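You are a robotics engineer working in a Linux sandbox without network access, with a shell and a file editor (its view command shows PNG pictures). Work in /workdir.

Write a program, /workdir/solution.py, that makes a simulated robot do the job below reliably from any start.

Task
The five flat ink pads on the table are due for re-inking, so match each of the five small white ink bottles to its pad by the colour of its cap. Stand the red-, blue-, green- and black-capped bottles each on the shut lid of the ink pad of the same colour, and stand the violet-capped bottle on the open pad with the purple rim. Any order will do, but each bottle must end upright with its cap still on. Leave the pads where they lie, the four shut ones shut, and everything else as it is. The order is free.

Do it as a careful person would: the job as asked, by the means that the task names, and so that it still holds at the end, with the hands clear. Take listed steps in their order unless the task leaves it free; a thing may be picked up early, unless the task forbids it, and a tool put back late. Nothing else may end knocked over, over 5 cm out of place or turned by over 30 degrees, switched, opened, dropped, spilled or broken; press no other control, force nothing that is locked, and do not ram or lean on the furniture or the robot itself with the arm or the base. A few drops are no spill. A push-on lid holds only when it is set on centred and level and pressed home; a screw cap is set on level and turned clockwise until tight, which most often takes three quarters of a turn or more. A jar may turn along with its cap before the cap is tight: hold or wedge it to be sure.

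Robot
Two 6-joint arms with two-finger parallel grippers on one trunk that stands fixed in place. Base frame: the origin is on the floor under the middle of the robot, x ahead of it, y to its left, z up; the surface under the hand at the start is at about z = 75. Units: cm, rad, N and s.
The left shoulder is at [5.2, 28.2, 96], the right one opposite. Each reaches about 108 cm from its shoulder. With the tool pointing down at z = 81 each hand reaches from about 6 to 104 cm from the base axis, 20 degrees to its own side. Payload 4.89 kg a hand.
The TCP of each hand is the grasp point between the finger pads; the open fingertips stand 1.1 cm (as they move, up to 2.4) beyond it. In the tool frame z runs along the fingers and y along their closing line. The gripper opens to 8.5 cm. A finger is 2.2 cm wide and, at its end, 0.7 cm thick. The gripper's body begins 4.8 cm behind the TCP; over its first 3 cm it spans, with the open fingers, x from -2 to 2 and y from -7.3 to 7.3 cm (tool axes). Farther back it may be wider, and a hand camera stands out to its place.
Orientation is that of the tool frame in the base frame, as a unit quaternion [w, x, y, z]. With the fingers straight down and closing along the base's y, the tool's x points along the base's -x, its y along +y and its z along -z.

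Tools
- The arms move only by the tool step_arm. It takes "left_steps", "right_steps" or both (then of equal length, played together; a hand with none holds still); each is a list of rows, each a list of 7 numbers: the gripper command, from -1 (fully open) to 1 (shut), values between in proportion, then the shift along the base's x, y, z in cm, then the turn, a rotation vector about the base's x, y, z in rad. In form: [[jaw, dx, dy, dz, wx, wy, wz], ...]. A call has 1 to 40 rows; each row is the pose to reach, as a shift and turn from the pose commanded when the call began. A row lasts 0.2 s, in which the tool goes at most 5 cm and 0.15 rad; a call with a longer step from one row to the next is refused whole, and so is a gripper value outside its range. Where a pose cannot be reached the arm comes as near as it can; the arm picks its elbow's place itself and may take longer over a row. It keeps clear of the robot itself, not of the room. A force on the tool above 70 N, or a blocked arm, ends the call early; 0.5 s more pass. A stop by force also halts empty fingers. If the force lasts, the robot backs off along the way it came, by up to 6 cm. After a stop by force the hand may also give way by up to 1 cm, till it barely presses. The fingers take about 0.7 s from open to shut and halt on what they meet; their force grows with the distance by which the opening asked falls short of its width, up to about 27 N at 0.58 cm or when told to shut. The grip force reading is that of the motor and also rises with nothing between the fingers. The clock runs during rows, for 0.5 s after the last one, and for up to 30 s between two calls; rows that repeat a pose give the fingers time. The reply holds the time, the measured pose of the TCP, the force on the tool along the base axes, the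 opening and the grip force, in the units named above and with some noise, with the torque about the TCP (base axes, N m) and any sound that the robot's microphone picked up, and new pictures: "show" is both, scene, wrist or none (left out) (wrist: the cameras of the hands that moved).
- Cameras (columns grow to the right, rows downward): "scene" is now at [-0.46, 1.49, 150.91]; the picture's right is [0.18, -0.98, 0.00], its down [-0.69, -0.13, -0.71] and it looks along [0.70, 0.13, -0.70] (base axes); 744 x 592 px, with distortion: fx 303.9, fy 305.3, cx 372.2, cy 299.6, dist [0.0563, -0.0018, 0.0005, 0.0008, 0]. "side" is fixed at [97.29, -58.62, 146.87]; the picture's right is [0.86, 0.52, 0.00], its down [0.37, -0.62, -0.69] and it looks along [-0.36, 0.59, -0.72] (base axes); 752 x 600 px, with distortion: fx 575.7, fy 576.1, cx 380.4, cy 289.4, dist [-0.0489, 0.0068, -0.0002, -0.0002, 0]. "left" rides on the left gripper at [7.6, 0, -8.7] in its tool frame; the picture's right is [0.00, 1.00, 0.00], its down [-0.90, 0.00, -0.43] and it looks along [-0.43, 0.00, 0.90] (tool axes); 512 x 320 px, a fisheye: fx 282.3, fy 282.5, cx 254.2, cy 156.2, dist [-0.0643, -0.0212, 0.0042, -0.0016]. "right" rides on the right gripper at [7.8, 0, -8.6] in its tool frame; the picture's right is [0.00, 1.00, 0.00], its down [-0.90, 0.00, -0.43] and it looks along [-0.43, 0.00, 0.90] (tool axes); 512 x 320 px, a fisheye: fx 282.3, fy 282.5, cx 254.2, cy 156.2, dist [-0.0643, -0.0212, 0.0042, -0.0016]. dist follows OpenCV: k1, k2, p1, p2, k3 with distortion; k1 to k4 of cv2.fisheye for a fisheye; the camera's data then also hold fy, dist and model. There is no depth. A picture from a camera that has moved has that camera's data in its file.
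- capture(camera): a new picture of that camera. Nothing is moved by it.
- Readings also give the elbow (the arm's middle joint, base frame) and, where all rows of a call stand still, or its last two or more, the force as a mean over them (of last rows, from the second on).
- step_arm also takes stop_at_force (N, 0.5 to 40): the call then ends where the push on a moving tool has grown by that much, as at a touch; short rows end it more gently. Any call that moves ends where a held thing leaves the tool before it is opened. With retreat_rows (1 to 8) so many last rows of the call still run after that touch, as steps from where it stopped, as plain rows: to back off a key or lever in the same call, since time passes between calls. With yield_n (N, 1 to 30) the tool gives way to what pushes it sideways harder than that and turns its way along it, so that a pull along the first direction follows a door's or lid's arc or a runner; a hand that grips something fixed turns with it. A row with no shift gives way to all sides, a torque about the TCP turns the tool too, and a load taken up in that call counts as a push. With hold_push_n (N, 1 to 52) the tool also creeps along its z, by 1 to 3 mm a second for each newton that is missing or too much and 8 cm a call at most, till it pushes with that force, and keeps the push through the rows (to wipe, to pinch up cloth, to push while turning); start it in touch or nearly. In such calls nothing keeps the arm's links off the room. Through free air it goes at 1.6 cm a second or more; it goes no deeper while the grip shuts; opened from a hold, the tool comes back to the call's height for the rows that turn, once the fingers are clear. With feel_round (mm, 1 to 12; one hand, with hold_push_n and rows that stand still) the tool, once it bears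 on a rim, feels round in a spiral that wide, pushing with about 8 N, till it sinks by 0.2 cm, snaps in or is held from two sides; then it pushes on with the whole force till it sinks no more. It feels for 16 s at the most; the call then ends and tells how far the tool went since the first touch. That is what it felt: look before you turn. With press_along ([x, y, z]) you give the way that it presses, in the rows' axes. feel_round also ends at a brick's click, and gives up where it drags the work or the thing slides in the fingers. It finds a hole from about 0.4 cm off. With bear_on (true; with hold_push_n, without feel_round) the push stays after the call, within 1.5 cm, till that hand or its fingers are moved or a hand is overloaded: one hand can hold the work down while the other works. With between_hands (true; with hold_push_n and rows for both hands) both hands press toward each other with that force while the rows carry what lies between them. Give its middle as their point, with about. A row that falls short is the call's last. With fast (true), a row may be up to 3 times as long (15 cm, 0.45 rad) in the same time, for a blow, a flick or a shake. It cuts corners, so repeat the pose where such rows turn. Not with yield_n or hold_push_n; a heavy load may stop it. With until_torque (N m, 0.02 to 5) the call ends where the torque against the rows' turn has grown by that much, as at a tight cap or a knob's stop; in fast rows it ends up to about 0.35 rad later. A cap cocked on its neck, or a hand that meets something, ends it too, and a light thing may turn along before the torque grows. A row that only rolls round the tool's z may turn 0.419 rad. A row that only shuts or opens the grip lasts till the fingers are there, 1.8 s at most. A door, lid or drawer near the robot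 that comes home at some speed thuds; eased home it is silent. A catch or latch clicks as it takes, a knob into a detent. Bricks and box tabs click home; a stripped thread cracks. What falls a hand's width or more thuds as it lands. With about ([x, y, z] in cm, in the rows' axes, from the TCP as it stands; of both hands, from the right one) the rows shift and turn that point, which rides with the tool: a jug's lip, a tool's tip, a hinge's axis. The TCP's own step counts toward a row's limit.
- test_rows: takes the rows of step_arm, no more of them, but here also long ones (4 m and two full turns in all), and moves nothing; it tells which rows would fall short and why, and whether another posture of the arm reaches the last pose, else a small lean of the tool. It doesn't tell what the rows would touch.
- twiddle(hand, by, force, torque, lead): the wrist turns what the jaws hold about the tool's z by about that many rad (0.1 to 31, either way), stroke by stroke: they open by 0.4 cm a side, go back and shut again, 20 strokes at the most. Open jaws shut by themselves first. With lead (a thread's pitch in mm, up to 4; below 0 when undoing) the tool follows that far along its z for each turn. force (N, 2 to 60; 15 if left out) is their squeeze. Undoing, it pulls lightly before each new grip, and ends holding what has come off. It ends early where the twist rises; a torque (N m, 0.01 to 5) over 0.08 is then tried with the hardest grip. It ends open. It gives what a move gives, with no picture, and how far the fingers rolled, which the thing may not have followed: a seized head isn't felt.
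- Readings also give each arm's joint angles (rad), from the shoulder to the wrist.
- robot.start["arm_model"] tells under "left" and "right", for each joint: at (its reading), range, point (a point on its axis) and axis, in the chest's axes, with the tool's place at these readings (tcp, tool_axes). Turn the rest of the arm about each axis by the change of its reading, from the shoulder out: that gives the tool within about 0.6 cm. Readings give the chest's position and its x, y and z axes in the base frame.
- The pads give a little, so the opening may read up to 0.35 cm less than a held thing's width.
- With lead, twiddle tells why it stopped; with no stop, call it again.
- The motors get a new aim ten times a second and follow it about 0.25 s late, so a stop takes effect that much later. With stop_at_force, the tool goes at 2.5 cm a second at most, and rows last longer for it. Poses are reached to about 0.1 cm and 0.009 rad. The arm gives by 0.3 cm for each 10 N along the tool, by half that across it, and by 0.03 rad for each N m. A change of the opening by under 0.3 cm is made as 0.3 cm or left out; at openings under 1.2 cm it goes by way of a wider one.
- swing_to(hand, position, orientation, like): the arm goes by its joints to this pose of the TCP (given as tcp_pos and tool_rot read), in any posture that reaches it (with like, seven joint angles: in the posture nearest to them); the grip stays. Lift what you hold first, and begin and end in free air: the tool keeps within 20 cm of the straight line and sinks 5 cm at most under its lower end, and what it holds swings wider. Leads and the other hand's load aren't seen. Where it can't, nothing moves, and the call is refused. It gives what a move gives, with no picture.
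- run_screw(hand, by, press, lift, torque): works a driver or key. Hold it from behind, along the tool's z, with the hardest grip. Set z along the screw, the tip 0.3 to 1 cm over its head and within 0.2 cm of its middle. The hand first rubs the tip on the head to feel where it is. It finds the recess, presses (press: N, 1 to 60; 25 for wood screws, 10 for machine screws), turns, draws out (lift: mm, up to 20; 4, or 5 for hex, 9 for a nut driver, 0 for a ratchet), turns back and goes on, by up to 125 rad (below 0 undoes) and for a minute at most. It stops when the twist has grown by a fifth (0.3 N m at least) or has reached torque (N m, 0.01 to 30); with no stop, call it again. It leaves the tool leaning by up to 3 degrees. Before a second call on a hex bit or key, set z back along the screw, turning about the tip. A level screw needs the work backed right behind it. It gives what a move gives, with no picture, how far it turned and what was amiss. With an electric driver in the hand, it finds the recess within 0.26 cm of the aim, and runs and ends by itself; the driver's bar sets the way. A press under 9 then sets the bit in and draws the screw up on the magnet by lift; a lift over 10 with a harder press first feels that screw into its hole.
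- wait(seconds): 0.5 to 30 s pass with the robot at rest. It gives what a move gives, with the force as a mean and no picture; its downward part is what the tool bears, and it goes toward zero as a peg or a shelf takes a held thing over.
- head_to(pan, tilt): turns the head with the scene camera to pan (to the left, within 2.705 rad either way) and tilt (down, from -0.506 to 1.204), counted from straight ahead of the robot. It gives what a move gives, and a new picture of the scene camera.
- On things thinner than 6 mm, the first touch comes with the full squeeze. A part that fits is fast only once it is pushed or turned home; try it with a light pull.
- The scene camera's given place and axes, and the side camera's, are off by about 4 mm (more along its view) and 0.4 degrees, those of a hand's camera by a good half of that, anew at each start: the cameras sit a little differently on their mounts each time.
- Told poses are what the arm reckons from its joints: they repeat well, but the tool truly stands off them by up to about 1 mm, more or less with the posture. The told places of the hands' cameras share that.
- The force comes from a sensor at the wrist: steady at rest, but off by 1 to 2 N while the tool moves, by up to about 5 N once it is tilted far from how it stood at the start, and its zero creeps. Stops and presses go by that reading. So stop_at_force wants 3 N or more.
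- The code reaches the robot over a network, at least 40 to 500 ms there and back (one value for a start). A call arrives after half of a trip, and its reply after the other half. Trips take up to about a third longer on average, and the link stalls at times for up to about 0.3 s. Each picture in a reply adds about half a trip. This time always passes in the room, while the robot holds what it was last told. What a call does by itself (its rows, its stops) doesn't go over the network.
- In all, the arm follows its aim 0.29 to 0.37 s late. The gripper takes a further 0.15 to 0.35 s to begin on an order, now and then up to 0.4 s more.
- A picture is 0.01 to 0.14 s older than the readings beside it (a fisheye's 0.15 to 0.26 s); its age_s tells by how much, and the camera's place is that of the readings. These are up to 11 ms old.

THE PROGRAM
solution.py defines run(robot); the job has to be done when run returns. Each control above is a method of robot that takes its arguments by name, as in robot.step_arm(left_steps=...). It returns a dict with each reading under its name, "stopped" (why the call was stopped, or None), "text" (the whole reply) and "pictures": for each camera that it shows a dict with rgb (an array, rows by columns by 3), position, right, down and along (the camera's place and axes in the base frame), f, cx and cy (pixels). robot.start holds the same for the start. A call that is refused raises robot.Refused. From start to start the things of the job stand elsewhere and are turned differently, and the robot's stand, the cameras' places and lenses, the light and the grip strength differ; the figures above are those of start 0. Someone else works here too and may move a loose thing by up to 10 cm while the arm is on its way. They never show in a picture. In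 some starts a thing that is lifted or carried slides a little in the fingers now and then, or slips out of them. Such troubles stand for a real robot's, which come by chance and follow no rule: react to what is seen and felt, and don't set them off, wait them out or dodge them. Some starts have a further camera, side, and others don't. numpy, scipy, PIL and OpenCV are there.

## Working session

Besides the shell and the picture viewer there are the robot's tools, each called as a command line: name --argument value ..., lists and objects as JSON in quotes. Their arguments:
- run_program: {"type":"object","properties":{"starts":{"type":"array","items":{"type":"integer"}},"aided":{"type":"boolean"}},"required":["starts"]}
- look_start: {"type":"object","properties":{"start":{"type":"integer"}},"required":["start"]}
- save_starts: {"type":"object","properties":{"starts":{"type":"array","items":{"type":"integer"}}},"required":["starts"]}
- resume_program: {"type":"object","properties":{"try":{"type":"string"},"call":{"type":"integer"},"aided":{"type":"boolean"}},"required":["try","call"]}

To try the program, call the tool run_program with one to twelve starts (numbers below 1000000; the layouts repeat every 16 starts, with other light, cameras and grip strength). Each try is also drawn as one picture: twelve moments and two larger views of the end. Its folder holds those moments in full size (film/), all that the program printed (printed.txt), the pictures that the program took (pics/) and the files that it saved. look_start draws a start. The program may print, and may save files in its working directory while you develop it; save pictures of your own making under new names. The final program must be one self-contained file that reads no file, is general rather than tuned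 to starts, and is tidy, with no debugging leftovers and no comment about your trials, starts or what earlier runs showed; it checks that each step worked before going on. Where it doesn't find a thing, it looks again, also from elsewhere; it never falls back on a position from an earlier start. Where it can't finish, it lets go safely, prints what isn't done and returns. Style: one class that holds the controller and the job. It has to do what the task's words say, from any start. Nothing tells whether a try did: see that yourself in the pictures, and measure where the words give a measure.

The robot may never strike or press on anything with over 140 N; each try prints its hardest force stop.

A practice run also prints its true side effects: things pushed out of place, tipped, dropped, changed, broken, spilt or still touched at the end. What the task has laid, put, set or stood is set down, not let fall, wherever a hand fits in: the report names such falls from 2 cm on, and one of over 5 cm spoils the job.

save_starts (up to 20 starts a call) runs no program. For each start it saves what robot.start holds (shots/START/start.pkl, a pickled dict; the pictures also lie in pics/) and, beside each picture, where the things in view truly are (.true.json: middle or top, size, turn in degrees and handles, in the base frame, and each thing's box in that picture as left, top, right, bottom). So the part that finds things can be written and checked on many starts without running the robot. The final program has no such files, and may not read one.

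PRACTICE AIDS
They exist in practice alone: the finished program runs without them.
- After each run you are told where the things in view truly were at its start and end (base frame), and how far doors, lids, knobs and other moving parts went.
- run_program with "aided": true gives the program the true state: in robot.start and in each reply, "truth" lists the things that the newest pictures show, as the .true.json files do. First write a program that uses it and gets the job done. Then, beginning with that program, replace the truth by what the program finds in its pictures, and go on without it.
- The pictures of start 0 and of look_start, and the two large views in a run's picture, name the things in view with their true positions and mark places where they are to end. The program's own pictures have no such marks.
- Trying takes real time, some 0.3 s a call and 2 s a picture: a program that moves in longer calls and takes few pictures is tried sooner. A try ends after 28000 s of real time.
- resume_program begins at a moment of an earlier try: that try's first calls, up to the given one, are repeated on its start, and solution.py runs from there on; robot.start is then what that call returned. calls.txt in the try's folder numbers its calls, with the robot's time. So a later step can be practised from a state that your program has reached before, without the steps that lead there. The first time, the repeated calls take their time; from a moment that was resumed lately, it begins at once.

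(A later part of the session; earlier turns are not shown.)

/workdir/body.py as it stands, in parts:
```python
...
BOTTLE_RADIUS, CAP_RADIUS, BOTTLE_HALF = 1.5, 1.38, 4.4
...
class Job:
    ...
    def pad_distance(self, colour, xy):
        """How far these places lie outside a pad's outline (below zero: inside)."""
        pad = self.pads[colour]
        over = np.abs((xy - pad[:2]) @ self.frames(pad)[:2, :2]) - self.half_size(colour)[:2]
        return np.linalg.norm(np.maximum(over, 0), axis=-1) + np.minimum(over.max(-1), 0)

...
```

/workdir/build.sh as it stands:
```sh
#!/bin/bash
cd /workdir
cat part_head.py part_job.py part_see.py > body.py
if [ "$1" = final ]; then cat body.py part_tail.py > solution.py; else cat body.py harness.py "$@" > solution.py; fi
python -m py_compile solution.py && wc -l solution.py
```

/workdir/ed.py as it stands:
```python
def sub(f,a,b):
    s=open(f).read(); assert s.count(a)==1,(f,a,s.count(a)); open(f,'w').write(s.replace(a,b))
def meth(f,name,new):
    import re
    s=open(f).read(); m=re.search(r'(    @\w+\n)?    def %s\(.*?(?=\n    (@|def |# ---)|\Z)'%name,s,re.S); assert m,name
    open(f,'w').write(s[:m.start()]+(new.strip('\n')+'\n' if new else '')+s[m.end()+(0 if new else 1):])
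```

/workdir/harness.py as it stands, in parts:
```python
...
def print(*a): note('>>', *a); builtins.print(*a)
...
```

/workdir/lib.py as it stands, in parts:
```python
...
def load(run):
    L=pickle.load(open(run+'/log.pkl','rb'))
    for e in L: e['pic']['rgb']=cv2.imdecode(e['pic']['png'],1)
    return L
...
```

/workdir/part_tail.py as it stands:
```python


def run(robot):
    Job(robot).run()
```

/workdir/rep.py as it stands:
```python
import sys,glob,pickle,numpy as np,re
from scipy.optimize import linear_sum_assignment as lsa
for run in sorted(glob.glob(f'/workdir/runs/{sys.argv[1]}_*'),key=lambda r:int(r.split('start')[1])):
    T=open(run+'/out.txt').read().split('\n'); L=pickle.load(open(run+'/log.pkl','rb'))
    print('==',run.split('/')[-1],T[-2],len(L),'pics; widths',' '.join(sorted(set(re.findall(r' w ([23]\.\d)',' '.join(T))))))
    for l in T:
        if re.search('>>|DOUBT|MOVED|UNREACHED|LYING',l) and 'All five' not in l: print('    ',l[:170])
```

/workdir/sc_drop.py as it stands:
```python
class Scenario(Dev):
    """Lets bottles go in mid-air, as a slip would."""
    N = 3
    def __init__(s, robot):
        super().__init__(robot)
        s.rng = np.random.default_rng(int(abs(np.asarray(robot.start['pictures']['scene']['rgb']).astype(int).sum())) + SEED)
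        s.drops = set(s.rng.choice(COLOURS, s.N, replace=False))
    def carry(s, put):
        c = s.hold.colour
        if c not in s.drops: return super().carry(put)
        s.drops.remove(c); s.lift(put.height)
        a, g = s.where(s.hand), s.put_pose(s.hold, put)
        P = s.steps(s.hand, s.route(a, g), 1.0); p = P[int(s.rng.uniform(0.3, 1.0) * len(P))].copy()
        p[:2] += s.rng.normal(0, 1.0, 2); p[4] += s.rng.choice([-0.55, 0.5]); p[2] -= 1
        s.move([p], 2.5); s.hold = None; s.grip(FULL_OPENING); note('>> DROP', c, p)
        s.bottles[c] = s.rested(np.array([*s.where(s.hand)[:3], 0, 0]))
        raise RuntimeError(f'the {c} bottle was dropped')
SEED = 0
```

View /workdir/runs/012_start47/film.png

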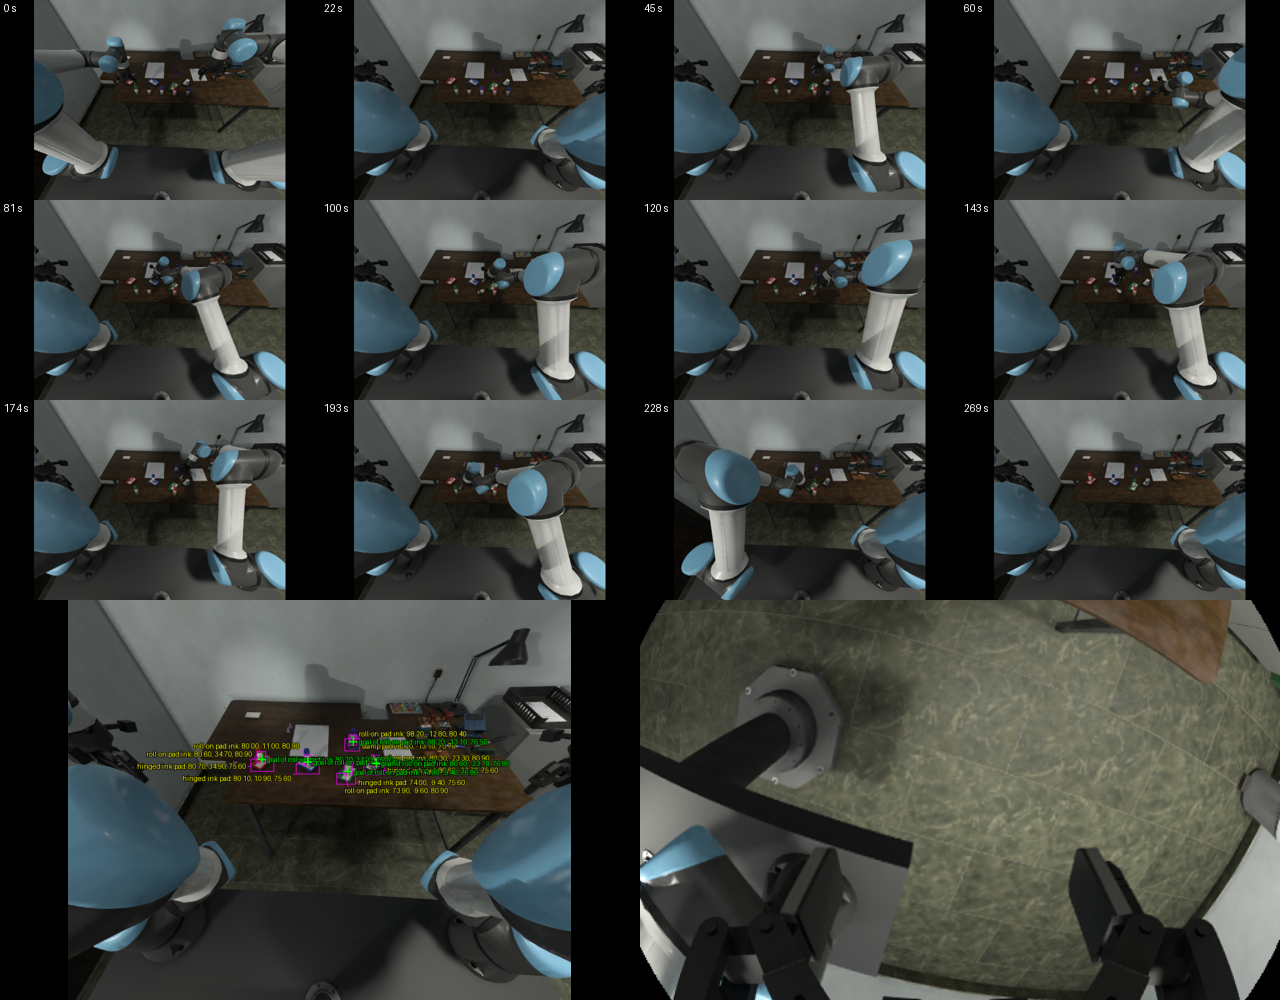

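run_program --starts '[1009,2018,3027,4036,5045,6054,7063,8072,9081,10090,11099,12108]' --aided false

```text
start 1009: the program ran to its end; ended at 233 s after 76 calls; force stops 0; side effects: none; picture: runs/013_start1009/film.png
truly, at the start (base frame, cm): roll-on pad ink middle [65.0, -15.0, 79.2], turned -90.0 degrees; hinged ink pad middle [78.2, 23.0, 75.6], turned -66.0 degrees; roll-on pad ink middle [65.0, -27.0, 79.2], turned -90.0 degrees; hinged ink pad middle [80.4, 4.2, 75.6], turned 159.0 degrees; roll-on pad ink middle [65.0, 21.0, 79.2], turned -90.0 degrees; hinged ink pad middle [74.6, -16.5, 75.6], turned -15.0 degrees; roll-on pad ink middle [65.0, 9.0, 79.2], turned -90.0 degrees; hinged ink pad middle [67.5, -37.4, 75.6], turned -62.0 degrees; roll-on pad ink middle [65.0, -3.0, 79.2], turned -90.0 degrees; stamp pad middle [92.3, -21.6, 75.7], turned -66.0 degrees; ink bottle cap middle [65.0, -27.0, 82.5], turned -90.0 degrees; ink bottle cap middle [65.0, 21.0, 82.5], turned -90.0 degrees; ink bottle cap middle [65.0, -15.0, 82.5], turned -90.0 degrees; ink bottle cap middle [65.0, 9.0, 82.5], turned -90.0 degrees; black ink pad lid middle [67.4, -37.4, 76.4], turned to -0.0 degrees (shut 0.0, open 125.0); red ink pad lid middle [78.1, 23.0, 76.4], turned to -0.0 degrees (shut 0.0, open 125.0)
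truly, at the end (base frame, cm): roll-on pad ink middle [78.0, 22.6, 80.9], turned -61.0 degrees; hinged ink pad middle [78.2, 23.0, 75.6], turned -66.0 degrees; roll-on pad ink middle [80.5, 4.2, 80.9], turned -131.0 degrees; hinged ink pad middle [80.4, 4.2, 75.6], turned 159.0 degrees; roll-on pad ink middle [74.4, -16.4, 80.9], turned -63.0 degrees; hinged ink pad middle [74.6, -16.5, 75.6], turned -15.0 degrees; roll-on pad ink middle [67.8, -37.5, 80.9], turned -127.0 degrees; hinged ink pad middle [67.5, -37.4, 75.6], turned -62.0 degrees; roll-on pad ink middle [92.5, -21.4, 80.4], turned -137.0 degrees; stamp pad middle [92.3, -21.6, 75.7], turned -66.0 degrees; ink bottle cap middle [67.8, -37.5, 84.1], turned -127.0 degrees
truly, parts that move: black ink pad lid turns from 0 (shut) to 125 (open) degrees: -0 at the start, -0 to -0 on the way, -0 at the end; red ink pad lid turns from 0 (shut) to 125 (open) degrees: -0 at the start, -0 to -0 on the way, -0 at the end; blue ink pad lid turns from 0 (shut) to 125 (open) degrees: -0 at the start, -0 to -0 on the way, -0 at the end; green ink pad lid turns from 0 (shut) to 125 (open) degrees: -0 at the start, -0 to -0 on the way, -0 at the end
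All five bottles stand on their pads.

start 2018: the program ran to its end; ended at 185 s after 69 calls; force stops 0; side effects: none; picture: runs/013_start2018/film.png
truly, at the start (base frame, cm): roll-on pad ink middle [60.0, -10.0, 79.2], turned -90.0 degrees; hinged ink pad middle [76.9, 22.8, 75.6], turned -114.0 degrees; roll-on pad ink middle [60.0, -22.0, 79.2], turned -90.0 degrees; hinged ink pad middle [74.7, 11.4, 75.6], turned -2.0 degrees; roll-on pad ink middle [60.0, 26.0, 79.2], turned -90.0 degrees; hinged ink pad middle [72.1, -8.4, 75.6], turned 74.0 degrees; roll-on pad ink middle [60.0, 14.0, 79.2], turned -90.0 degrees; hinged ink pad middle [70.0, -30.7, 75.6], turned 71.0 degrees; roll-on pad ink middle [60.0, 2.0, 79.2], turned -90.0 degrees; stamp pad middle [84.3, -13.9, 75.7], turned -157.0 degrees; ink bottle cap middle [60.0, -22.0, 82.5], turned -90.0 degrees; ink bottle cap middle [60.0, 26.0, 82.5], turned -90.0 degrees; ink bottle cap middle [60.0, 14.0, 82.5], turned -90.0 degrees; black ink pad lid middle [70.1, -30.7, 76.4], turned to -0.0 degrees (shut 0.0, open 125.0); red ink pad lid middle [76.8, 22.8, 76.4], turned to -0.0 degrees (shut 0.0, open 125.0); ink bottle cap middle [60.0, -10.0, 82.5], turned -90.0 degrees
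truly, at the end (base frame, cm): roll-on pad ink middle [76.6, 22.6, 80.9], turned -62.0 degrees; hinged ink pad middle [76.9, 22.8, 75.6], turned -114.0 degrees; roll-on pad ink middle [75.0, 11.5, 80.9], turned -73.0 degrees; hinged ink pad middle [74.7, 11.4, 75.6], turned -2.0 degrees; roll-on pad ink middle [72.3, -8.5, 80.9], turned -59.0 degrees; hinged ink pad middle [72.1, -8.4, 75.6], turned 74.0 degrees; roll-on pad ink middle [70.0, -30.9, 80.9], turned -126.0 degrees; hinged ink pad middle [70.0, -30.7, 75.6], turned 71.0 degrees; roll-on pad ink middle [84.7, -13.9, 80.4], turned -138.0 degrees; stamp pad middle [84.3, -13.9, 75.7], turned -157.0 degrees
truly, parts that move: black ink pad lid turns from 0 (shut) to 125 (open) degrees: -0 at the start, -0 to -0 on the way, -0 at the end; red ink pad lid turns from 0 (shut) to 125 (open) degrees: -0 at the start, -0 to -0 on the way, -0 at the end; blue ink pad lid turns from 0 (shut) to 125 (open) degrees: -0 at the start, -0 to -0 on the way, -0 at the end; green ink pad lid turns from 0 (shut) to 125 (open) degrees: -0 at the start, -0 to -0 on the way, -0 at the end
All five bottles stand on their pads.

start 3027: the program ran to its end; ended at 220 s after 67 calls; force stops 0; side effects: none; picture: runs/013_start3027/film.png
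truly, at the start (base frame, cm): roll-on pad ink middle [60.0, -5.0, 79.2], turned -90.0 degrees; hinged ink pad middle [74.6, 41.8, 75.6], turned 148.0 degrees; roll-on pad ink middle [60.0, -17.0, 79.2], turned -90.0 degrees; hinged ink pad middle [69.7, 13.5, 75.6], turned -147.0 degrees; roll-on pad ink middle [60.0, 31.0, 79.2], turned -90.0 degrees; hinged ink pad middle [70.6, 0.4, 75.6], turned 28.0 degrees; roll-on pad ink middle [60.0, 19.0, 79.2], turned -90.0 degrees; hinged ink pad middle [69.5, -19.0, 75.6], turned -1.0 degrees; roll-on pad ink middle [60.0, 7.0, 79.2], turned -90.0 degrees; stamp pad middle [90.6, -2.5, 75.7], turned -96.0 degrees; ink bottle cap middle [60.0, -17.0, 82.5], turned -90.0 degrees; ink bottle cap middle [60.0, 31.0, 82.5], turned -90.0 degrees; ink bottle cap middle [60.0, -5.0, 82.5], turned -90.0 degrees; red ink pad lid middle [74.6, 41.8, 76.4], turned to -0.0 degrees (shut 0.0, open 125.0); ink bottle cap middle [60.0, 19.0, 82.5], turned -90.0 degrees; black ink pad lid middle [69.5, -19.1, 76.4], turned to -0.0 degrees (shut 0.0, open 125.0)
truly, at the end (base frame, cm): roll-on pad ink middle [75.3, 41.8, 80.9], turned -49.0 degrees; hinged ink pad middle [74.6, 41.8, 75.6], turned 148.0 degrees; roll-on pad ink middle [69.6, 13.5, 80.9], turned -74.0 degrees; hinged ink pad middle [69.7, 13.5, 75.6], turned -147.0 degrees; roll-on pad ink middle [70.6, 0.7, 80.9], turned -110.0 degrees; hinged ink pad middle [70.6, 0.4, 75.6], turned 28.0 degrees; roll-on pad ink middle [69.2, -18.8, 80.9], turned -119.0 degrees; hinged ink pad middle [69.5, -19.0, 75.6], turned -1.0 degrees; roll-on pad ink middle [90.5, -2.2, 80.4], turned -136.0 degrees; stamp pad middle [90.6, -2.5, 75.7], turned -96.0 degrees
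truly, parts that move: red ink pad lid turns from 0 (shut) to 125 (open) degrees: -0 at the start, -0 to -0 on the way, -0 at the end; black ink pad lid turns from 0 (shut) to 125 (open) degrees: -0 at the start, -0 to -0 on the way, -0 at the end; blue ink pad lid turns from 0 (shut) to 125 (open) degrees: -0 at the start, -0 to -0 on the way, -0 at the end; green ink pad lid turns from 0 (shut) to 125 (open) degrees: -0 at the start, -0 to -0 on the way, -0 at the end
All five bottles stand on their pads.

start 4036: the program ran to its end; ended at 196 s after 71 calls; force stops 0; side effects: none; picture: runs/013_start4036/film.png
truly, at the start (base frame, cm): roll-on pad ink middle [60.0, -5.0, 79.2], turned -90.0 degrees; hinged ink pad middle [75.8, 31.2, 75.6], turned -118.0 degrees; roll-on pad ink middle [60.0, -17.0, 79.2], turned -90.0 degrees; hinged ink pad middle [73.3, 10.1, 75.6], turned -120.0 degrees; roll-on pad ink middle [60.0, 31.0, 79.2], turned -90.0 degrees; hinged ink pad middle [78.9, -7.0, 75.6], turned -99.0 degrees; roll-on pad ink middle [60.0, 19.0, 79.2], turned -90.0 degrees; hinged ink pad middle [72.1, -31.0, 75.6], turned 141.0 degrees; roll-on pad ink middle [60.0, 7.0, 79.2], turned -90.0 degrees; stamp pad middle [92.4, -15.4, 75.7], turned 26.0 degrees; ink bottle cap middle [60.0, -17.0, 82.5], turned -90.0 degrees; ink bottle cap middle [60.0, 31.0, 82.5], turned -90.0 degrees; ink bottle cap middle [60.0, -5.0, 82.5], turned -90.0 degrees; ink bottle cap middle [60.0, 19.0, 82.5], turned -90.0 degrees; red ink pad lid middle [75.7, 31.2, 76.4], turned to -0.0 degrees (shut 0.0, open 125.0); ink bottle cap middle [60.0, 7.0, 82.5], turned -90.0 degrees
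truly, at the end (base frame, cm): roll-on pad ink middle [75.9, 31.1, 80.9], turned -58.0 degrees; hinged ink pad middle [75.8, 31.2, 75.6], turned -118.0 degrees; roll-on pad ink middle [73.7, 10.0, 80.9], turned -78.0 degrees; hinged ink pad middle [73.3, 10.1, 75.6], turned -120.0 degrees; roll-on pad ink middle [78.9, -7.0, 80.9], turned -84.0 degrees; hinged ink pad middle [78.9, -7.0, 75.6], turned -99.0 degrees; roll-on pad ink middle [72.5, -31.2, 80.9], turned -131.0 degrees; hinged ink pad middle [72.1, -31.0, 75.6], turned 141.0 degrees; roll-on pad ink middle [93.4, -15.5, 80.4], turned -145.0 degrees; stamp pad middle [92.4, -15.4, 75.7], turned 26.0 degrees
truly, parts that move: red ink pad lid turns from 0 (shut) to 125 (open) degrees: -0 at the start, -0 to -0 on the way, -0 at the end; blue ink pad lid turns from 0 (shut) to 125 (open) degrees: -0 at the start, -0 to -0 on the way, -0 at the end; black ink pad lid turns from 0 (shut) to 125 (open) degrees: -0 at the start, -0 to -0 on the way, -0 at the end; green ink pad lid turns from 0 (shut) to 125 (open) degrees: -0 at the start, -0 to -0 on the way, -0 at the end
All five bottles stand on their pads.

start 5045: the program ran to its end; ended at 247 s after 87 calls; force stops 0; side effects: none; picture: runs/013_start5045/film.png
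truly, at the start (base frame, cm): roll-on pad ink middle [60.0, -10.0, 79.2], turned -90.0 degrees; hinged ink pad middle [72.4, 29.2, 75.6], turned -29.0 degrees; roll-on pad ink middle [60.0, -22.0, 79.2], turned -90.0 degrees; hinged ink pad middle [71.6, 10.9, 75.6], turned 152.0 degrees; roll-on pad ink middle [60.0, 26.0, 79.2], turned -90.0 degrees; hinged ink pad middle [73.6, -14.1, 75.6], turned 21.0 degrees; roll-on pad ink middle [60.0, 14.0, 79.2], turned -90.0 degrees; hinged ink pad middle [72.6, -33.7, 75.6], turned -126.0 degrees; roll-on pad ink middle [60.0, 2.0, 79.2], turned -90.0 degrees; stamp pad middle [86.2, -15.6, 75.7], turned 145.0 degrees; ink bottle cap middle [60.0, 26.0, 82.5], turned -90.0 degrees; ink bottle cap middle [60.0, -22.0, 82.5], turned -90.0 degrees; black ink pad lid middle [72.5, -33.7, 76.4], turned to -0.0 degrees (shut 0.0, open 125.0); red ink pad lid middle [72.4, 29.1, 76.4], turned to -0.0 degrees (shut 0.0, open 125.0); ink bottle cap middle [60.0, 14.0, 82.5], turned -90.0 degrees; ink bottle cap middle [60.0, -10.0, 82.5], turned -90.0 degrees
truly, at the end (base frame, cm): roll-on pad ink middle [72.3, 29.1, 80.9], turned -56.0 degrees; hinged ink pad middle [72.4, 29.2, 75.6], turned -29.0 degrees; roll-on pad ink middle [71.7, 10.8, 80.9], turned -72.0 degrees; hinged ink pad middle [71.6, 10.9, 75.6], turned 152.0 degrees; roll-on pad ink middle [73.7, -14.3, 80.9], turned -33.0 degrees; hinged ink pad middle [73.6, -14.1, 75.6], turned 20.0 degrees; roll-on pad ink middle [72.7, -33.6, 80.9], turned -132.0 degrees; hinged ink pad middle [72.6, -33.7, 75.6], turned -126.0 degrees; roll-on pad ink middle [86.5, -15.4, 80.4], turned -139.0 degrees; stamp pad middle [86.2, -15.6, 75.7], turned 144.0 degrees
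truly, parts that move: black ink pad lid turns from 0 (shut) to 125 (open) degrees: -0 at the start, -0 to -0 on the way, -0 at the end; red ink pad lid turns from 0 (shut) to 125 (open) degrees: -0 at the start, -0 to -0 on the way, -0 at the end; blue ink pad lid turns from 0 (shut) to 125 (open) degrees: -0 at the start, -0 to -0 on the way, -0 at the end; green ink pad lid turns from 0 (shut) to 125 (open) degrees: -0 at the start, -0 to -0 on the way, -0 at the end
Setback: the green bottle slipped from the fingers
All five bottles stand on their pads.

start 6054: the program ran to its end; ended at 184 s after 71 calls; force stops 0; side effects: none; picture: runs/013_start6054/film.png
truly, at the start (base frame, cm): roll-on pad ink middle [60.0, -15.0, 79.2], turned -90.0 degrees; hinged ink pad middle [69.2, 20.5, 75.6], turned -73.0 degrees; roll-on pad ink middle [60.0, -27.0, 79.2], turned -90.0 degrees; hinged ink pad middle [70.3, 2.9, 75.6], turned -139.0 degrees; roll-on pad ink middle [60.0, 21.0, 79.2], turned -90.0 degrees; hinged ink pad middle [74.9, -10.8, 75.6], turned -57.0 degrees; roll-on pad ink middle [60.0, 9.0, 79.2], turned -90.0 degrees; hinged ink pad middle [72.3, -28.5, 75.6], turned -96.0 degrees; roll-on pad ink middle [60.0, -3.0, 79.2], turned -90.0 degrees; stamp pad middle [94.6, -24.1, 75.7], turned -56.0 degrees; ink bottle cap middle [60.0, 21.0, 82.5], turned -90.0 degrees; ink bottle cap middle [60.0, -27.0, 82.5], turned -90.0 degrees; red ink pad lid middle [69.1, 20.5, 76.4], turned to -0.0 degrees (shut 0.0, open 125.0); ink bottle cap middle [60.0, 9.0, 82.5], turned -90.0 degrees; ink bottle cap middle [60.0, -15.0, 82.5], turned -90.0 degrees; blue ink pad lid middle [70.2, 3.0, 76.4], turned to -0.0 degrees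 (shut 0.0, open 125.0)
truly, at the end (base frame, cm): roll-on pad ink middle [69.9, 20.4, 80.9], turned -61.0 degrees; hinged ink pad middle [69.2, 20.5, 75.6], turned -73.0 degrees; roll-on pad ink middle [70.4, 3.1, 80.9], turned -71.0 degrees; hinged ink pad middle [70.3, 2.9, 75.6], turned -139.0 degrees; roll-on pad ink middle [75.1, -10.4, 80.9], turned -115.0 degrees; hinged ink pad middle [74.9, -10.8, 75.6], turned -57.0 degrees; roll-on pad ink middle [72.5, -28.7, 80.9], turned -123.0 degrees; hinged ink pad middle [72.3, -28.5, 75.6], turned -96.0 degrees; roll-on pad ink middle [95.0, -23.9, 80.4], turned -143.0 degrees; stamp pad middle [94.6, -24.1, 75.7], turned -56.0 degrees
truly, parts that move: red ink pad lid turns from 0 (shut) to 125 (open) degrees: -0 at the start, -0 to -0 on the way, -0 at the end; blue ink pad lid turns from 0 (shut) to 125 (open) degrees: -0 at the start, -0 to -0 on the way, -0 at the end; green ink pad lid turns from 0 (shut) to 125 (open) degrees: -0 at the start, -0 to -0 on the way, -0 at the end; black ink pad lid turns from 0 (shut) to 125 (open) degrees: -0 at the start, -0 to -0 on the way, -0 at the end
All five bottles stand on their pads.

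start 7063: the program ran to its end; ended at 195 s after 69 calls; force stops 0; side effects: none; picture: runs/013_start7063/film.png
truly, at the start (base frame, cm): roll-on pad ink middle [60.0, -5.0, 79.2], turned -90.0 degrees; hinged ink pad middle [71.9, 26.4, 75.6], turned -91.0 degrees; roll-on pad ink middle [60.0, -17.0, 79.2], turned -90.0 degrees; hinged ink pad middle [75.1, 9.7, 75.6], turned -70.0 degrees; roll-on pad ink middle [60.0, 31.0, 79.2], turned -90.0 degrees; hinged ink pad middle [72.7, -8.0, 75.6], turned -79.0 degrees; roll-on pad ink middle [60.0, 19.0, 79.2], turned -90.0 degrees; hinged ink pad middle [69.1, -21.6, 75.6], turned -18.0 degrees; roll-on pad ink middle [60.0, 7.0, 79.2], turned -90.0 degrees; stamp pad middle [86.7, -11.1, 75.7], turned 94.0 degrees; ink bottle cap middle [60.0, -17.0, 82.5], turned -90.0 degrees; ink bottle cap middle [60.0, 31.0, 82.5], turned -90.0 degrees; ink bottle cap middle [60.0, -5.0, 82.5], turned -90.0 degrees; ink bottle cap middle [60.0, 19.0, 82.5], turned -90.0 degrees; red ink pad lid middle [71.8, 26.4, 76.4], turned to -0.0 degrees (shut 0.0, open 125.0); black ink pad lid middle [69.1, -21.7, 76.4], turned to -0.0 degrees (shut 0.0, open 125.0)
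truly, at the end (base frame, cm): roll-on pad ink middle [72.4, 26.2, 80.9], turned -62.0 degrees; hinged ink pad middle [71.9, 26.4, 75.6], turned -91.0 degrees; roll-on pad ink middle [75.3, 9.9, 80.9], turned -79.0 degrees; hinged ink pad middle [75.1, 9.7, 75.6], turned -70.0 degrees; roll-on pad ink middle [72.7, -7.9, 80.9], turned -116.0 degrees; hinged ink pad middle [72.7, -8.0, 75.6], turned -79.0 degrees; roll-on pad ink middle [69.1, -21.5, 80.9], turned -121.0 degrees; hinged ink pad middle [69.1, -21.6, 75.6], turned -18.0 degrees; roll-on pad ink middle [86.9, -10.8, 80.4], turned -140.0 degrees; stamp pad middle [86.7, -11.1, 75.7], turned 94.0 degrees
truly, parts that move: red ink pad lid turns from 0 (shut) to 125 (open) degrees: -0 at the start, -0 to -0 on the way, -0 at the end; black ink pad lid turns from 0 (shut) to 125 (open) degrees: -0 at the start, -0 to -0 on the way, -0 at the end; blue ink pad lid turns from 0 (shut) to 125 (open) degrees: -0 at the start, -0 to -0 on the way, -0 at the end; green ink pad lid turns from 0 (shut) to 125 (open) degrees: -0 at the start, -0 to -0 on the way, -0 at the end
All five bottles stand on their pads.

start 8072: the program ran to its end; ended at 228 s after 72 calls; force stops 0; side effects: none; picture: runs/013_start8072/film.png
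truly, at the start (base frame, cm): roll-on pad ink middle [55.0, -10.0, 79.2], turned -90.0 degrees; hinged ink pad middle [67.2, 34.2, 75.6], turned -92.0 degrees; roll-on pad ink middle [55.0, -22.0, 79.2], turned -90.0 degrees; hinged ink pad middle [68.6, 8.9, 75.6], turned -171.0 degrees; roll-on pad ink middle [55.0, 26.0, 79.2], turned -90.0 degrees; hinged ink pad middle [67.2, -4.2, 75.6], turned -34.0 degrees; roll-on pad ink middle [55.0, 14.0, 79.2], turned -90.0 degrees; hinged ink pad middle [69.0, -26.6, 75.6], turned -172.0 degrees; roll-on pad ink middle [55.0, 2.0, 79.2], turned -90.0 degrees; stamp pad middle [86.4, -6.1, 75.7], turned -10.0 degrees; ink bottle cap middle [55.0, -22.0, 82.5], turned -90.0 degrees; ink bottle cap middle [55.0, -10.0, 82.5], turned -90.0 degrees; ink bottle cap middle [55.0, 26.0, 82.5], turned -90.0 degrees; ink bottle cap middle [55.0, 14.0, 82.5], turned -90.0 degrees; ink bottle cap middle [55.0, 2.0, 82.5], turned -90.0 degrees; black ink pad lid middle [69.0, -26.5, 76.4], turned to -0.0 degrees (shut 0.0, open 125.0)
truly, at the end (base frame, cm): roll-on pad ink middle [67.5, 34.0, 80.9], turned -50.0 degrees; hinged ink pad middle [67.2, 34.2, 75.6], turned -92.0 degrees; roll-on pad ink middle [68.5, 8.8, 80.9], turned -74.0 degrees; hinged ink pad middle [68.6, 8.9, 75.6], turned -171.0 degrees; roll-on pad ink middle [67.3, -4.2, 80.9], turned -113.0 degrees; hinged ink pad middle [67.2, -4.2, 75.6], turned -34.0 degrees; roll-on pad ink middle [68.9, -26.7, 80.9], turned -125.0 degrees; hinged ink pad middle [69.0, -26.6, 75.6], turned -172.0 degrees; roll-on pad ink middle [86.2, -6.0, 80.4], turned -137.0 degrees; stamp pad middle [86.4, -6.1, 75.7], turned -10.0 degrees; ink bottle cap middle [67.5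, 34.0, 84.1], turned -50.0 degrees
truly, parts that move: black ink pad lid turns from 0 (shut) to 125 (open) degrees: -0 at the start, -0 to -0 on the way, -0 at the end; red ink pad lid turns from 0 (shut) to 125 (open) degrees: -0 at the start, -0 to -0 on the way, -0 at the end; blue ink pad lid turns from 0 (shut) to 125 (open) degrees: -0 at the start, -0 to -0 on the way, -0 at the end; green ink pad lid turns from 0 (shut) to 125 (open) degrees: -0 at the start, -0 to -0 on the way, -0 at the end
All five bottles stand on their pads.

start 9081: the program ran to its end; ended at 199 s after 78 calls; force stops 0; side effects: none; picture: runs/013_start9081/film.png
truly, at the start (base frame, cm): roll-on pad ink middle [60.0, -10.0, 79.2], turned -90.0 degrees; hinged ink pad middle [69.5, 24.4, 75.6], turned -28.0 degrees; roll-on pad ink middle [60.0, -22.0, 79.2], turned -90.0 degrees; hinged ink pad middle [74.7, 9.4, 75.6], turned 95.0 degrees; roll-on pad ink middle [60.0, 26.0, 79.2], turned -90.0 degrees; hinged ink pad middle [76.7, -8.9, 75.6], turned -29.0 degrees; roll-on pad ink middle [60.0, 14.0, 79.2], turned -90.0 degrees; hinged ink pad middle [62.2, -32.2, 75.6], turned 89.0 degrees; roll-on pad ink middle [60.0, 2.0, 79.2], turned -90.0 degrees; stamp pad middle [89.4, -20.4, 75.7], turned 93.0 degrees; ink bottle cap middle [60.0, 26.0, 82.5], turned -90.0 degrees; ink bottle cap middle [60.0, 14.0, 82.5], turned -90.0 degrees; ink bottle cap middle [60.0, -22.0, 82.5], turned -90.0 degrees; red ink pad lid middle [69.5, 24.3, 76.4], turned to -0.0 degrees (shut 0.0, open 125.0); ink bottle cap middle [60.0, 2.0, 82.5], turned -90.0 degrees; black ink pad lid middle [62.3, -32.2, 76.4], turned to -0.0 degrees (shut 0.0, open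 125.0)
truly, at the end (base frame, cm): roll-on pad ink middle [69.6, 24.4, 80.9], turned -59.0 degrees; hinged ink pad middle [69.5, 24.4, 75.6], turned -28.0 degrees; roll-on pad ink middle [74.5, 9.3, 80.9], turned -132.0 degrees; hinged ink pad middle [74.7, 9.4, 75.6], turned 95.0 degrees; roll-on pad ink middle [76.8, -8.6, 80.9], turned -110.0 degrees; hinged ink pad middle [76.7, -8.9, 75.6], turned -29.0 degrees; roll-on pad ink middle [62.0, -31.9, 80.9], turned -126.0 degrees; hinged ink pad middle [62.2, -32.2, 75.6], turned 89.0 degrees; roll-on pad ink middle [89.4, -19.9, 80.4], turned -143.0 degrees; stamp pad middle [89.4, -20.4, 75.7], turned 93.0 degrees; ink bottle cap middle [62.0, -31.9, 84.1], turned -126.0 degrees
truly, parts that move: red ink pad lid turns from 0 (shut) to 125 (open) degrees: -0 at the start, -0 to -0 on the way, -0 at the end; black ink pad lid turns from 0 (shut) to 125 (open) degrees: -0 at the start, -0 to -0 on the way, -0 at the end; blue ink pad lid turns from 0 (shut) to 125 (open) degrees: -0 at the start, -0 to -0 on the way, -0 at the end; green ink pad lid turns from 0 (shut) to 125 (open) degrees: -0 at the start, -0 to -0 on the way, -0 at the end
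Setback: the red bottle slipped from the fingers
All five bottles stand on their pads.

start 10090: the program ran to its end; ended at 184 s after 74 calls; force stops 0; side effects: none; picture: runs/013_start10090/film.png
truly, at the start (base frame, cm): roll-on pad ink middle [60.0, -10.0, 79.2], turned -90.0 degrees; hinged ink pad middle [69.9, 27.6, 75.6], turned -75.0 degrees; roll-on pad ink middle [60.0, -22.0, 79.2], turned -90.0 degrees; hinged ink pad middle [70.3, 3.9, 75.6], turned 53.0 degrees; roll-on pad ink middle [60.0, 26.0, 79.2], turned -90.0 degrees; hinged ink pad middle [69.2, -11.2, 75.6], turned 3.0 degrees; roll-on pad ink middle [60.0, 14.0, 79.2], turned -90.0 degrees; hinged ink pad middle [65.2, -32.8, 75.6], turned -53.0 degrees; roll-on pad ink middle [60.0, 2.0, 79.2], turned -90.0 degrees; stamp pad middle [91.1, -13.5, 75.7], turned 92.0 degrees; ink bottle cap middle [60.0, -22.0, 82.5], turned -90.0 degrees; ink bottle cap middle [60.0, -10.0, 82.5], turned -90.0 degrees; ink bottle cap middle [60.0, 26.0, 82.5], turned -90.0 degrees; red ink pad lid middle [69.8, 27.6, 76.4], turned to -0.0 degrees (shut 0.0, open 125.0); black ink pad lid middle [65.1, -32.9, 76.4], turned to -0.0 degrees (shut 0.0, open 125.0); green ink pad lid middle [69.2, -11.3, 76.4], turned to -0.0 degrees (shut 0.0, open 125.0)
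truly, at the end (base frame, cm): roll-on pad ink middle [69.1, 25.1, 80.9], turned -56.0 degrees; hinged ink pad middle [69.9, 27.6, 75.6], turned -75.0 degrees; roll-on pad ink middle [70.1, 4.0, 80.9], turned -104.0 degrees; hinged ink pad middle [70.3, 3.9, 75.6], turned 53.0 degrees; roll-on pad ink middle [68.9, -11.1, 80.9], turned -30.0 degrees; hinged ink pad middle [69.2, -11.2, 75.6], turned 3.0 degrees; roll-on pad ink middle [65.2, -32.9, 80.9], turned -133.0 degrees; hinged ink pad middle [65.2, -32.8, 75.6], turned -53.0 degrees; roll-on pad ink middle [91.1, -13.4, 80.4], turned -139.0 degrees; stamp pad middle [91.1, -13.5, 75.7], turned 92.0 degrees; ink bottle cap middle [65.2, -32.9, 84.1], turned -133.0 degrees
truly, parts that move: red ink pad lid turns from 0 (shut) to 125 (open) degrees: -0 at the start, -0 to -0 on the way, -0 at the end; black ink pad lid turns from 0 (shut) to 125 (open) degrees: -0 at the start, -0 to -0 on the way, -0 at the end; green ink pad lid turns from 0 (shut) to 125 (open) degrees: -0 at the start, -0 to -0 on the way, -0 at the end; blue ink pad lid turns from 0 (shut) to 125 (open) degrees: -0 at the start, -0 to -0 on the way, -0 at the end
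All five bottles stand on their pads.

start 11099: the program ran to its end; ended at 185 s after 67 calls; force stops 0; side effects: none; picture: runs/013_start11099/film.png
truly, at the start (base frame, cm): roll-on pad ink middle [65.0, -10.0, 79.2], turned -90.0 degrees; hinged ink pad middle [76.0, 27.2, 75.6], turned 19.0 degrees; roll-on pad ink middle [65.0, -22.0, 79.2], turned -90.0 degrees; hinged ink pad middle [83.2, 5.2, 75.6], turned 84.0 degrees; roll-on pad ink middle [65.0, 26.0, 79.2], turned -90.0 degrees; hinged ink pad middle [77.4, -10.5, 75.6], turned 33.0 degrees; roll-on pad ink middle [65.0, 14.0, 79.2], turned -90.0 degrees; hinged ink pad middle [76.0, -34.8, 75.6], turned 142.0 degrees; roll-on pad ink middle [65.0, 2.0, 79.2], turned -90.0 degrees; stamp pad middle [89.6, -15.4, 75.7], turned -92.0 degrees; ink bottle cap middle [65.0, -22.0, 82.5], turned -90.0 degrees; ink bottle cap middle [65.0, 26.0, 82.5], turned -90.0 degrees; ink bottle cap middle [65.0, 14.0, 82.5], turned -90.0 degrees; black ink pad lid middle [76.0, -34.7, 76.4], turned to -0.0 degrees (shut 0.0, open 125.0); ink bottle cap middle [65.0, 2.0, 82.5], turned -90.0 degrees; ink bottle cap middle [65.0, -10.0, 82.5], turned -90.0 degrees
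truly, at the end (base frame, cm): roll-on pad ink middle [75.8, 27.4, 80.9], turned -60.0 degrees; hinged ink pad middle [76.0, 27.2, 75.6], turned 19.0 degrees; roll-on pad ink middle [83.3, 5.0, 80.9], turned -78.0 degrees; hinged ink pad middle [83.2, 5.2, 75.6], turned 84.0 degrees; roll-on pad ink middle [77.4, -10.7, 80.9], turned -88.0 degrees; hinged ink pad middle [77.4, -10.5, 75.6], turned 33.0 degrees; roll-on pad ink middle [75.9, -34.3, 80.9], turned -127.0 degrees; hinged ink pad middle [76.0, -34.8, 75.6], turned 142.0 degrees; roll-on pad ink middle [90.0, -15.1, 80.4], turned -138.0 degrees; stamp pad middle [89.6, -15.4, 75.7], turned -92.0 degrees
truly, parts that move: black ink pad lid turns from 0 (shut) to 125 (open) degrees: -0 at the start, -0 to -0 on the way, -0 at the end; red ink pad lid turns from 0 (shut) to 125 (open) degrees: -0 at the start, -0 to -0 on the way, -0 at the end; blue ink pad lid turns from 0 (shut) to 125 (open) degrees: -0 at the start, -0 to -0 on the way, -0 at the end; green ink pad lid turns from 0 (shut) to 125 (open) degrees: -0 at the start, -0 to -0 on the way, -0 at the end
All five bottles stand on their pads.

start 12108: the program ran to its end; ended at 202 s after 67 calls; force stops 0; side effects: none; picture: runs/013_start12108/film.png
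truly, at the start (base frame, cm): roll-on pad ink middle [65.0, -10.0, 79.2], turned -90.0 degrees; hinged ink pad middle [75.9, 33.2, 75.6], turned -61.0 degrees; roll-on pad ink middle [65.0, -22.0, 79.2], turned -90.0 degrees; hinged ink pad middle [82.2, 7.6, 75.6], turned -79.0 degrees; roll-on pad ink middle [65.0, 26.0, 79.2], turned -90.0 degrees; hinged ink pad middle [81.0, -6.6, 75.6], turned 88.0 degrees; roll-on pad ink middle [65.0, 14.0, 79.2], turned -90.0 degrees; hinged ink pad middle [76.4, -24.6, 75.6], turned 27.0 degrees; roll-on pad ink middle [65.0, 2.0, 79.2], turned -90.0 degrees; stamp pad middle [99.9, -10.0, 75.7], turned -45.0 degrees; ink bottle cap middle [65.0, 26.0, 82.5], turned -90.0 degrees; ink bottle cap middle [65.0, -22.0, 82.5], turned -90.0 degrees; ink bottle cap middle [65.0, 14.0, 82.5], turned -90.0 degrees; ink bottle cap middle [65.0, -10.0, 82.5], turned -90.0 degrees; red ink pad lid middle [75.8, 33.1, 76.4], turned to -0.0 degrees (shut 0.0, open 125.0); black ink pad lid middle [76.4, -24.7, 76.4], turned to -0.0 degrees (shut 0.0, open 125.0)
truly, at the end (base frame, cm): roll-on pad ink middle [76.4, 33.2, 80.9], turned -56.0 degrees; hinged ink pad middle [75.9, 33.2, 75.6], turned -61.0 degrees; roll-on pad ink middle [82.2, 7.6, 80.9], turned -76.0 degrees; hinged ink pad middle [82.2, 7.6, 75.6], turned -79.0 degrees; roll-on pad ink middle [81.0, -6.6, 80.9], turned -115.0 degrees; hinged ink pad middle [81.0, -6.6, 75.6], turned 88.0 degrees; roll-on pad ink middle [76.3, -24.6, 80.9], turned -120.0 degrees; hinged ink pad middle [76.4, -24.6, 75.6], turned 27.0 degrees; roll-on pad ink middle [99.9, -9.9, 80.4], turned -128.0 degrees; stamp pad middle [99.9, -10.0, 75.7], turned -45.0 degrees
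truly, parts that move: red ink pad lid turns from 0 (shut) to 125 (open) degrees: -0 at the start, -0 to -0 on the way, -0 at the end; black ink pad lid turns from 0 (shut) to 125 (open) degrees: -0 at the start, -0 to -0 on the way, -0 at the end; blue ink pad lid turns from 0 (shut) to 125 (open) degrees: -0 at the start, -0 to -0 on the way, -0 at the end; green ink pad lid turns from 0 (shut) to 125 (open) degrees: -0 at the start, -0 to -0 on the way, -0 at the end
All five bottles stand on their pads.
```

```bash
cd /workdir && python rep.py 013; grep -n -A22 "plan.* red" runs/013_start10090/out.txt | tail -50 | cut -c1-170
```

```text
== 013_start1009 time 233.0 40 pics; widths 2.9 3.0
== 013_start2018 time 185.3 37 pics; widths 2.9 3.0
== 013_start3027 time 219.4 35 pics; widths 2.9 3.0
== 013_start4036 time 195.9 37 pics; widths 2.9
      pic 24 carry 0.3s 9 MOVED pad violet [ 93.3  -15.57  75.65   0.5    0.  ]->[ 91.73 -15.19  75.65   0.47   0.  ]
== 013_start5045 time 247.4 44 pics; widths 2.9 3.0
     >> Setback: the green bottle slipped from the fingers
      pic 26 travel 0.4s 10 MOVED bottle green [63.01 11.01 79.4   0.    0.  ]->[60.83 13.   76.5   4.13  1.57]
== 013_start6054 time 183.7 36 pics; widths 2.9 3.0
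== 013_start7063 time 195.0 36 pics; widths 2.9 3.0
== 013_start8072 time 227.8 39 pics; widths 2.9
== 013_start9081 time 199.3 40 pics; widths 2.9
     >> Setback: the red bottle slipped from the fingers
      pic 28 travel 0.3s 10 MOVED bottle red [63.65  4.77 79.4   0.    0.  ]->[62.62 -2.78 79.4   0.    0.  ]
== 013_start10090 time 183.5 39 pics; widths 2.6 2.7 2.9 3.0
      pic 33 deliver 0.4s 10 MOVED bottle red [69.79 27.43 81.1   0.    0.  ]->[69.24 25.17 81.1   0.    0.  ]
== 013_start11099 time 185.3 36 pics; widths 2.9 3.0
== 013_start12108 time 202.1 35 pics; widths 2.9 3.0
82: plan 0.1s red left [59.73 -9.67 79.4   0.2   0.5 ] open 8.5  -> None turn 0.20 lean 0.50 standing cost 0.6 0.1
83-  cmd t143.2 left 18 [54.71 -2.43 87.17  0.2   0.5 ] w 8.52 f 0.1   
84- pic 27 travel 0.1s 10 
85: plan 0.1s red left [59.9  -9.67 79.4   0.2   0.5 ] open 8.5  -> None turn 0.20 lean 0.50 standing cost 0.1 0.1
86-  cmd t149.2 left 14 [59.92 -9.65 79.36  0.2   0.51] w 8.52 f 0.0 5  
87- pic 28 pick 0.1s 10 
88-  cmd t150.4 left 2 [59.79 -9.22 79.47  0.21  0.49] w 8.52 f 0.1 5  
89-  cmd t152.3 left 2 [59.78 -9.23 79.48  0.21  0.49] w 3.0 f 27.0   
90-  cmd t153.8 left 4 [59.75 -9.23 85.94  0.21  0.49] w 3.0 f 26.5   
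91-  cmd t157.2 left 14 [66.31 19.09 85.93  0.19  0.5 ] w 2.68 f 26.7   
92- pic 29 carry 0.1s 9 
93-  cmd t158.4 left 2 [66.3  19.05 88.01  0.2   0.5 ] w 2.68 f 27.1   
94-  cmd t160.1 left 5 [69.34 27.59 87.99  0.2   0.5 ] w 2.68 f 26.9   
95- pic 30 carry 0.1s 9 
96-  cmd t161.7 left 34 [69.35 27.62 87.44  0.2   0.5 ] w 2.68 f 26.1 3 d): the force on the too 
97- pic 31 lower 0.1s 9 
98-  cmd t162.9 left 32 [69.35 27.63 87.45  0.2   0.5 ] w 2.64 f 27.2 3 d): the force on the too 
99- pic 32 lower 0.1s 9 
100-  cmd t164.7 left 2 [69.35 27.63 87.45  0.2   0.5 ] w 5.24 f 0.0   
101-  cmd t166.8 left 7 [61.34 31.23 95.11  0.2   0.5 ] w 5.24 f 0.0   
102- pic 33 deliver 0.4s 10 MOVED bottle red [69.79 27.43 81.1   0.    0.  ]->[69.24 25.17 81.1   0.    0.  ]
103-  cmd t170.9 left 11 [83.4  -0.57 98.07  0.2   0.5 ] w 8.52 f 0.1   
104- pic 34 travel 0.7s 6 
105-  cmd t174.5 left 7 [63.32  1.15 97.94  0.19  0.5 ] w 8.52 f 0.0   
106- pic 35 travel 0.1s 8 
107-  cmd t176.3 left 5 [63.82 15.39 98.09  0.21  0.51] w 8.52 f 0.0   
```

```bash
cd /workdir && cat show.py | head -30; python show.py runs/013_start10090 28 29 30 31 32 33 2>&1 | tail -3; ls -t v | head -3
```

```text
from lib import *
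J=job(); run=sys.argv[1]; L=load('runs/'+run); ims=[]
for i in map(int,sys.argv[2:]):
    e=L[i]; v=view_new(J,e); im=draw(J,v,e,*e['after']); cv2.putText(im,f"{i} {e['caller'][-1]}",(3,14),0,0.5,(0,255,0)); ims.append(im)
mont(ims,'v/a.png',3,(512,320))
    L=pickle.load(open(run+'/log.pkl','rb'))
                  ~~~~^^^^^^^^^^^^^^^^^^^^^
FileNotFoundError: [Errno 2] No such file or directory: 'runs/runs/013_start10090/log.pkl'
a.png
c.png
b.png
```

```bash
cd /workdir && python show.py 013_start10090 28 29 30 31 32 33 2>&1 | tail -3
```

```text
(no output)
```

View /workdir/v/a.png

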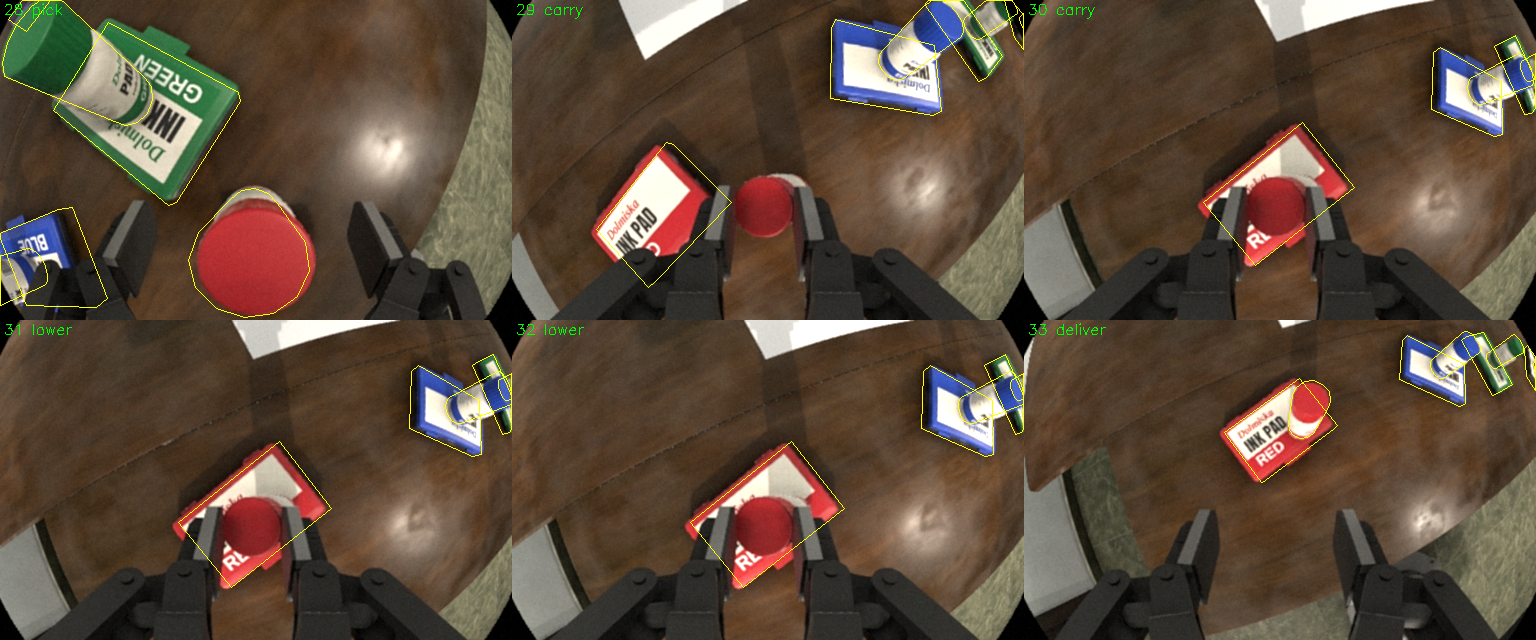

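```bash
cd /workdir && python - <<'E'
from ed import *
meth('part_job.py','placed','''
    def placed(self, colour):
        """Whether a bottle is seen to stand wholly on its pad, and near the middle."""
        if ("pad", colour) not in self.sure or ("bottle", colour) not in self.sure:
            return False
        bottle = self.bottles[colour]
        return (bottle[4] == 0 and self.pad_distance(colour, bottle[:2]) < -BOTTLE_RADIUS - 0.3
                and np.linalg.norm(bottle[:2] - self.pads[colour][:2]) < 2.0)
''')
import glob,pickle,collections
c=collections.Counter()
for f in glob.glob('runs/01[0-3]_*/log.pkl'):
    try:
        L=pickle.load(open(f,'rb'))
    except Exception as e: print(f,e); continue
    p=L[0]['pic']; c[(p.get('model'),round(p['f'],-1))]+=1
print(c, list(p))
E
sed -i 's/^SEED = .*/SEED = 7/' sc_drop.py; ./build.sh sc_drop.py
```

```text
Counter({('fisheye', 280.0): 30}) ['position', 'right', 'down', 'along', 'f', 'cx', 'cy', 'fy', 'dist', 'model', 'age_s', 'png']
1021 solution.py
```

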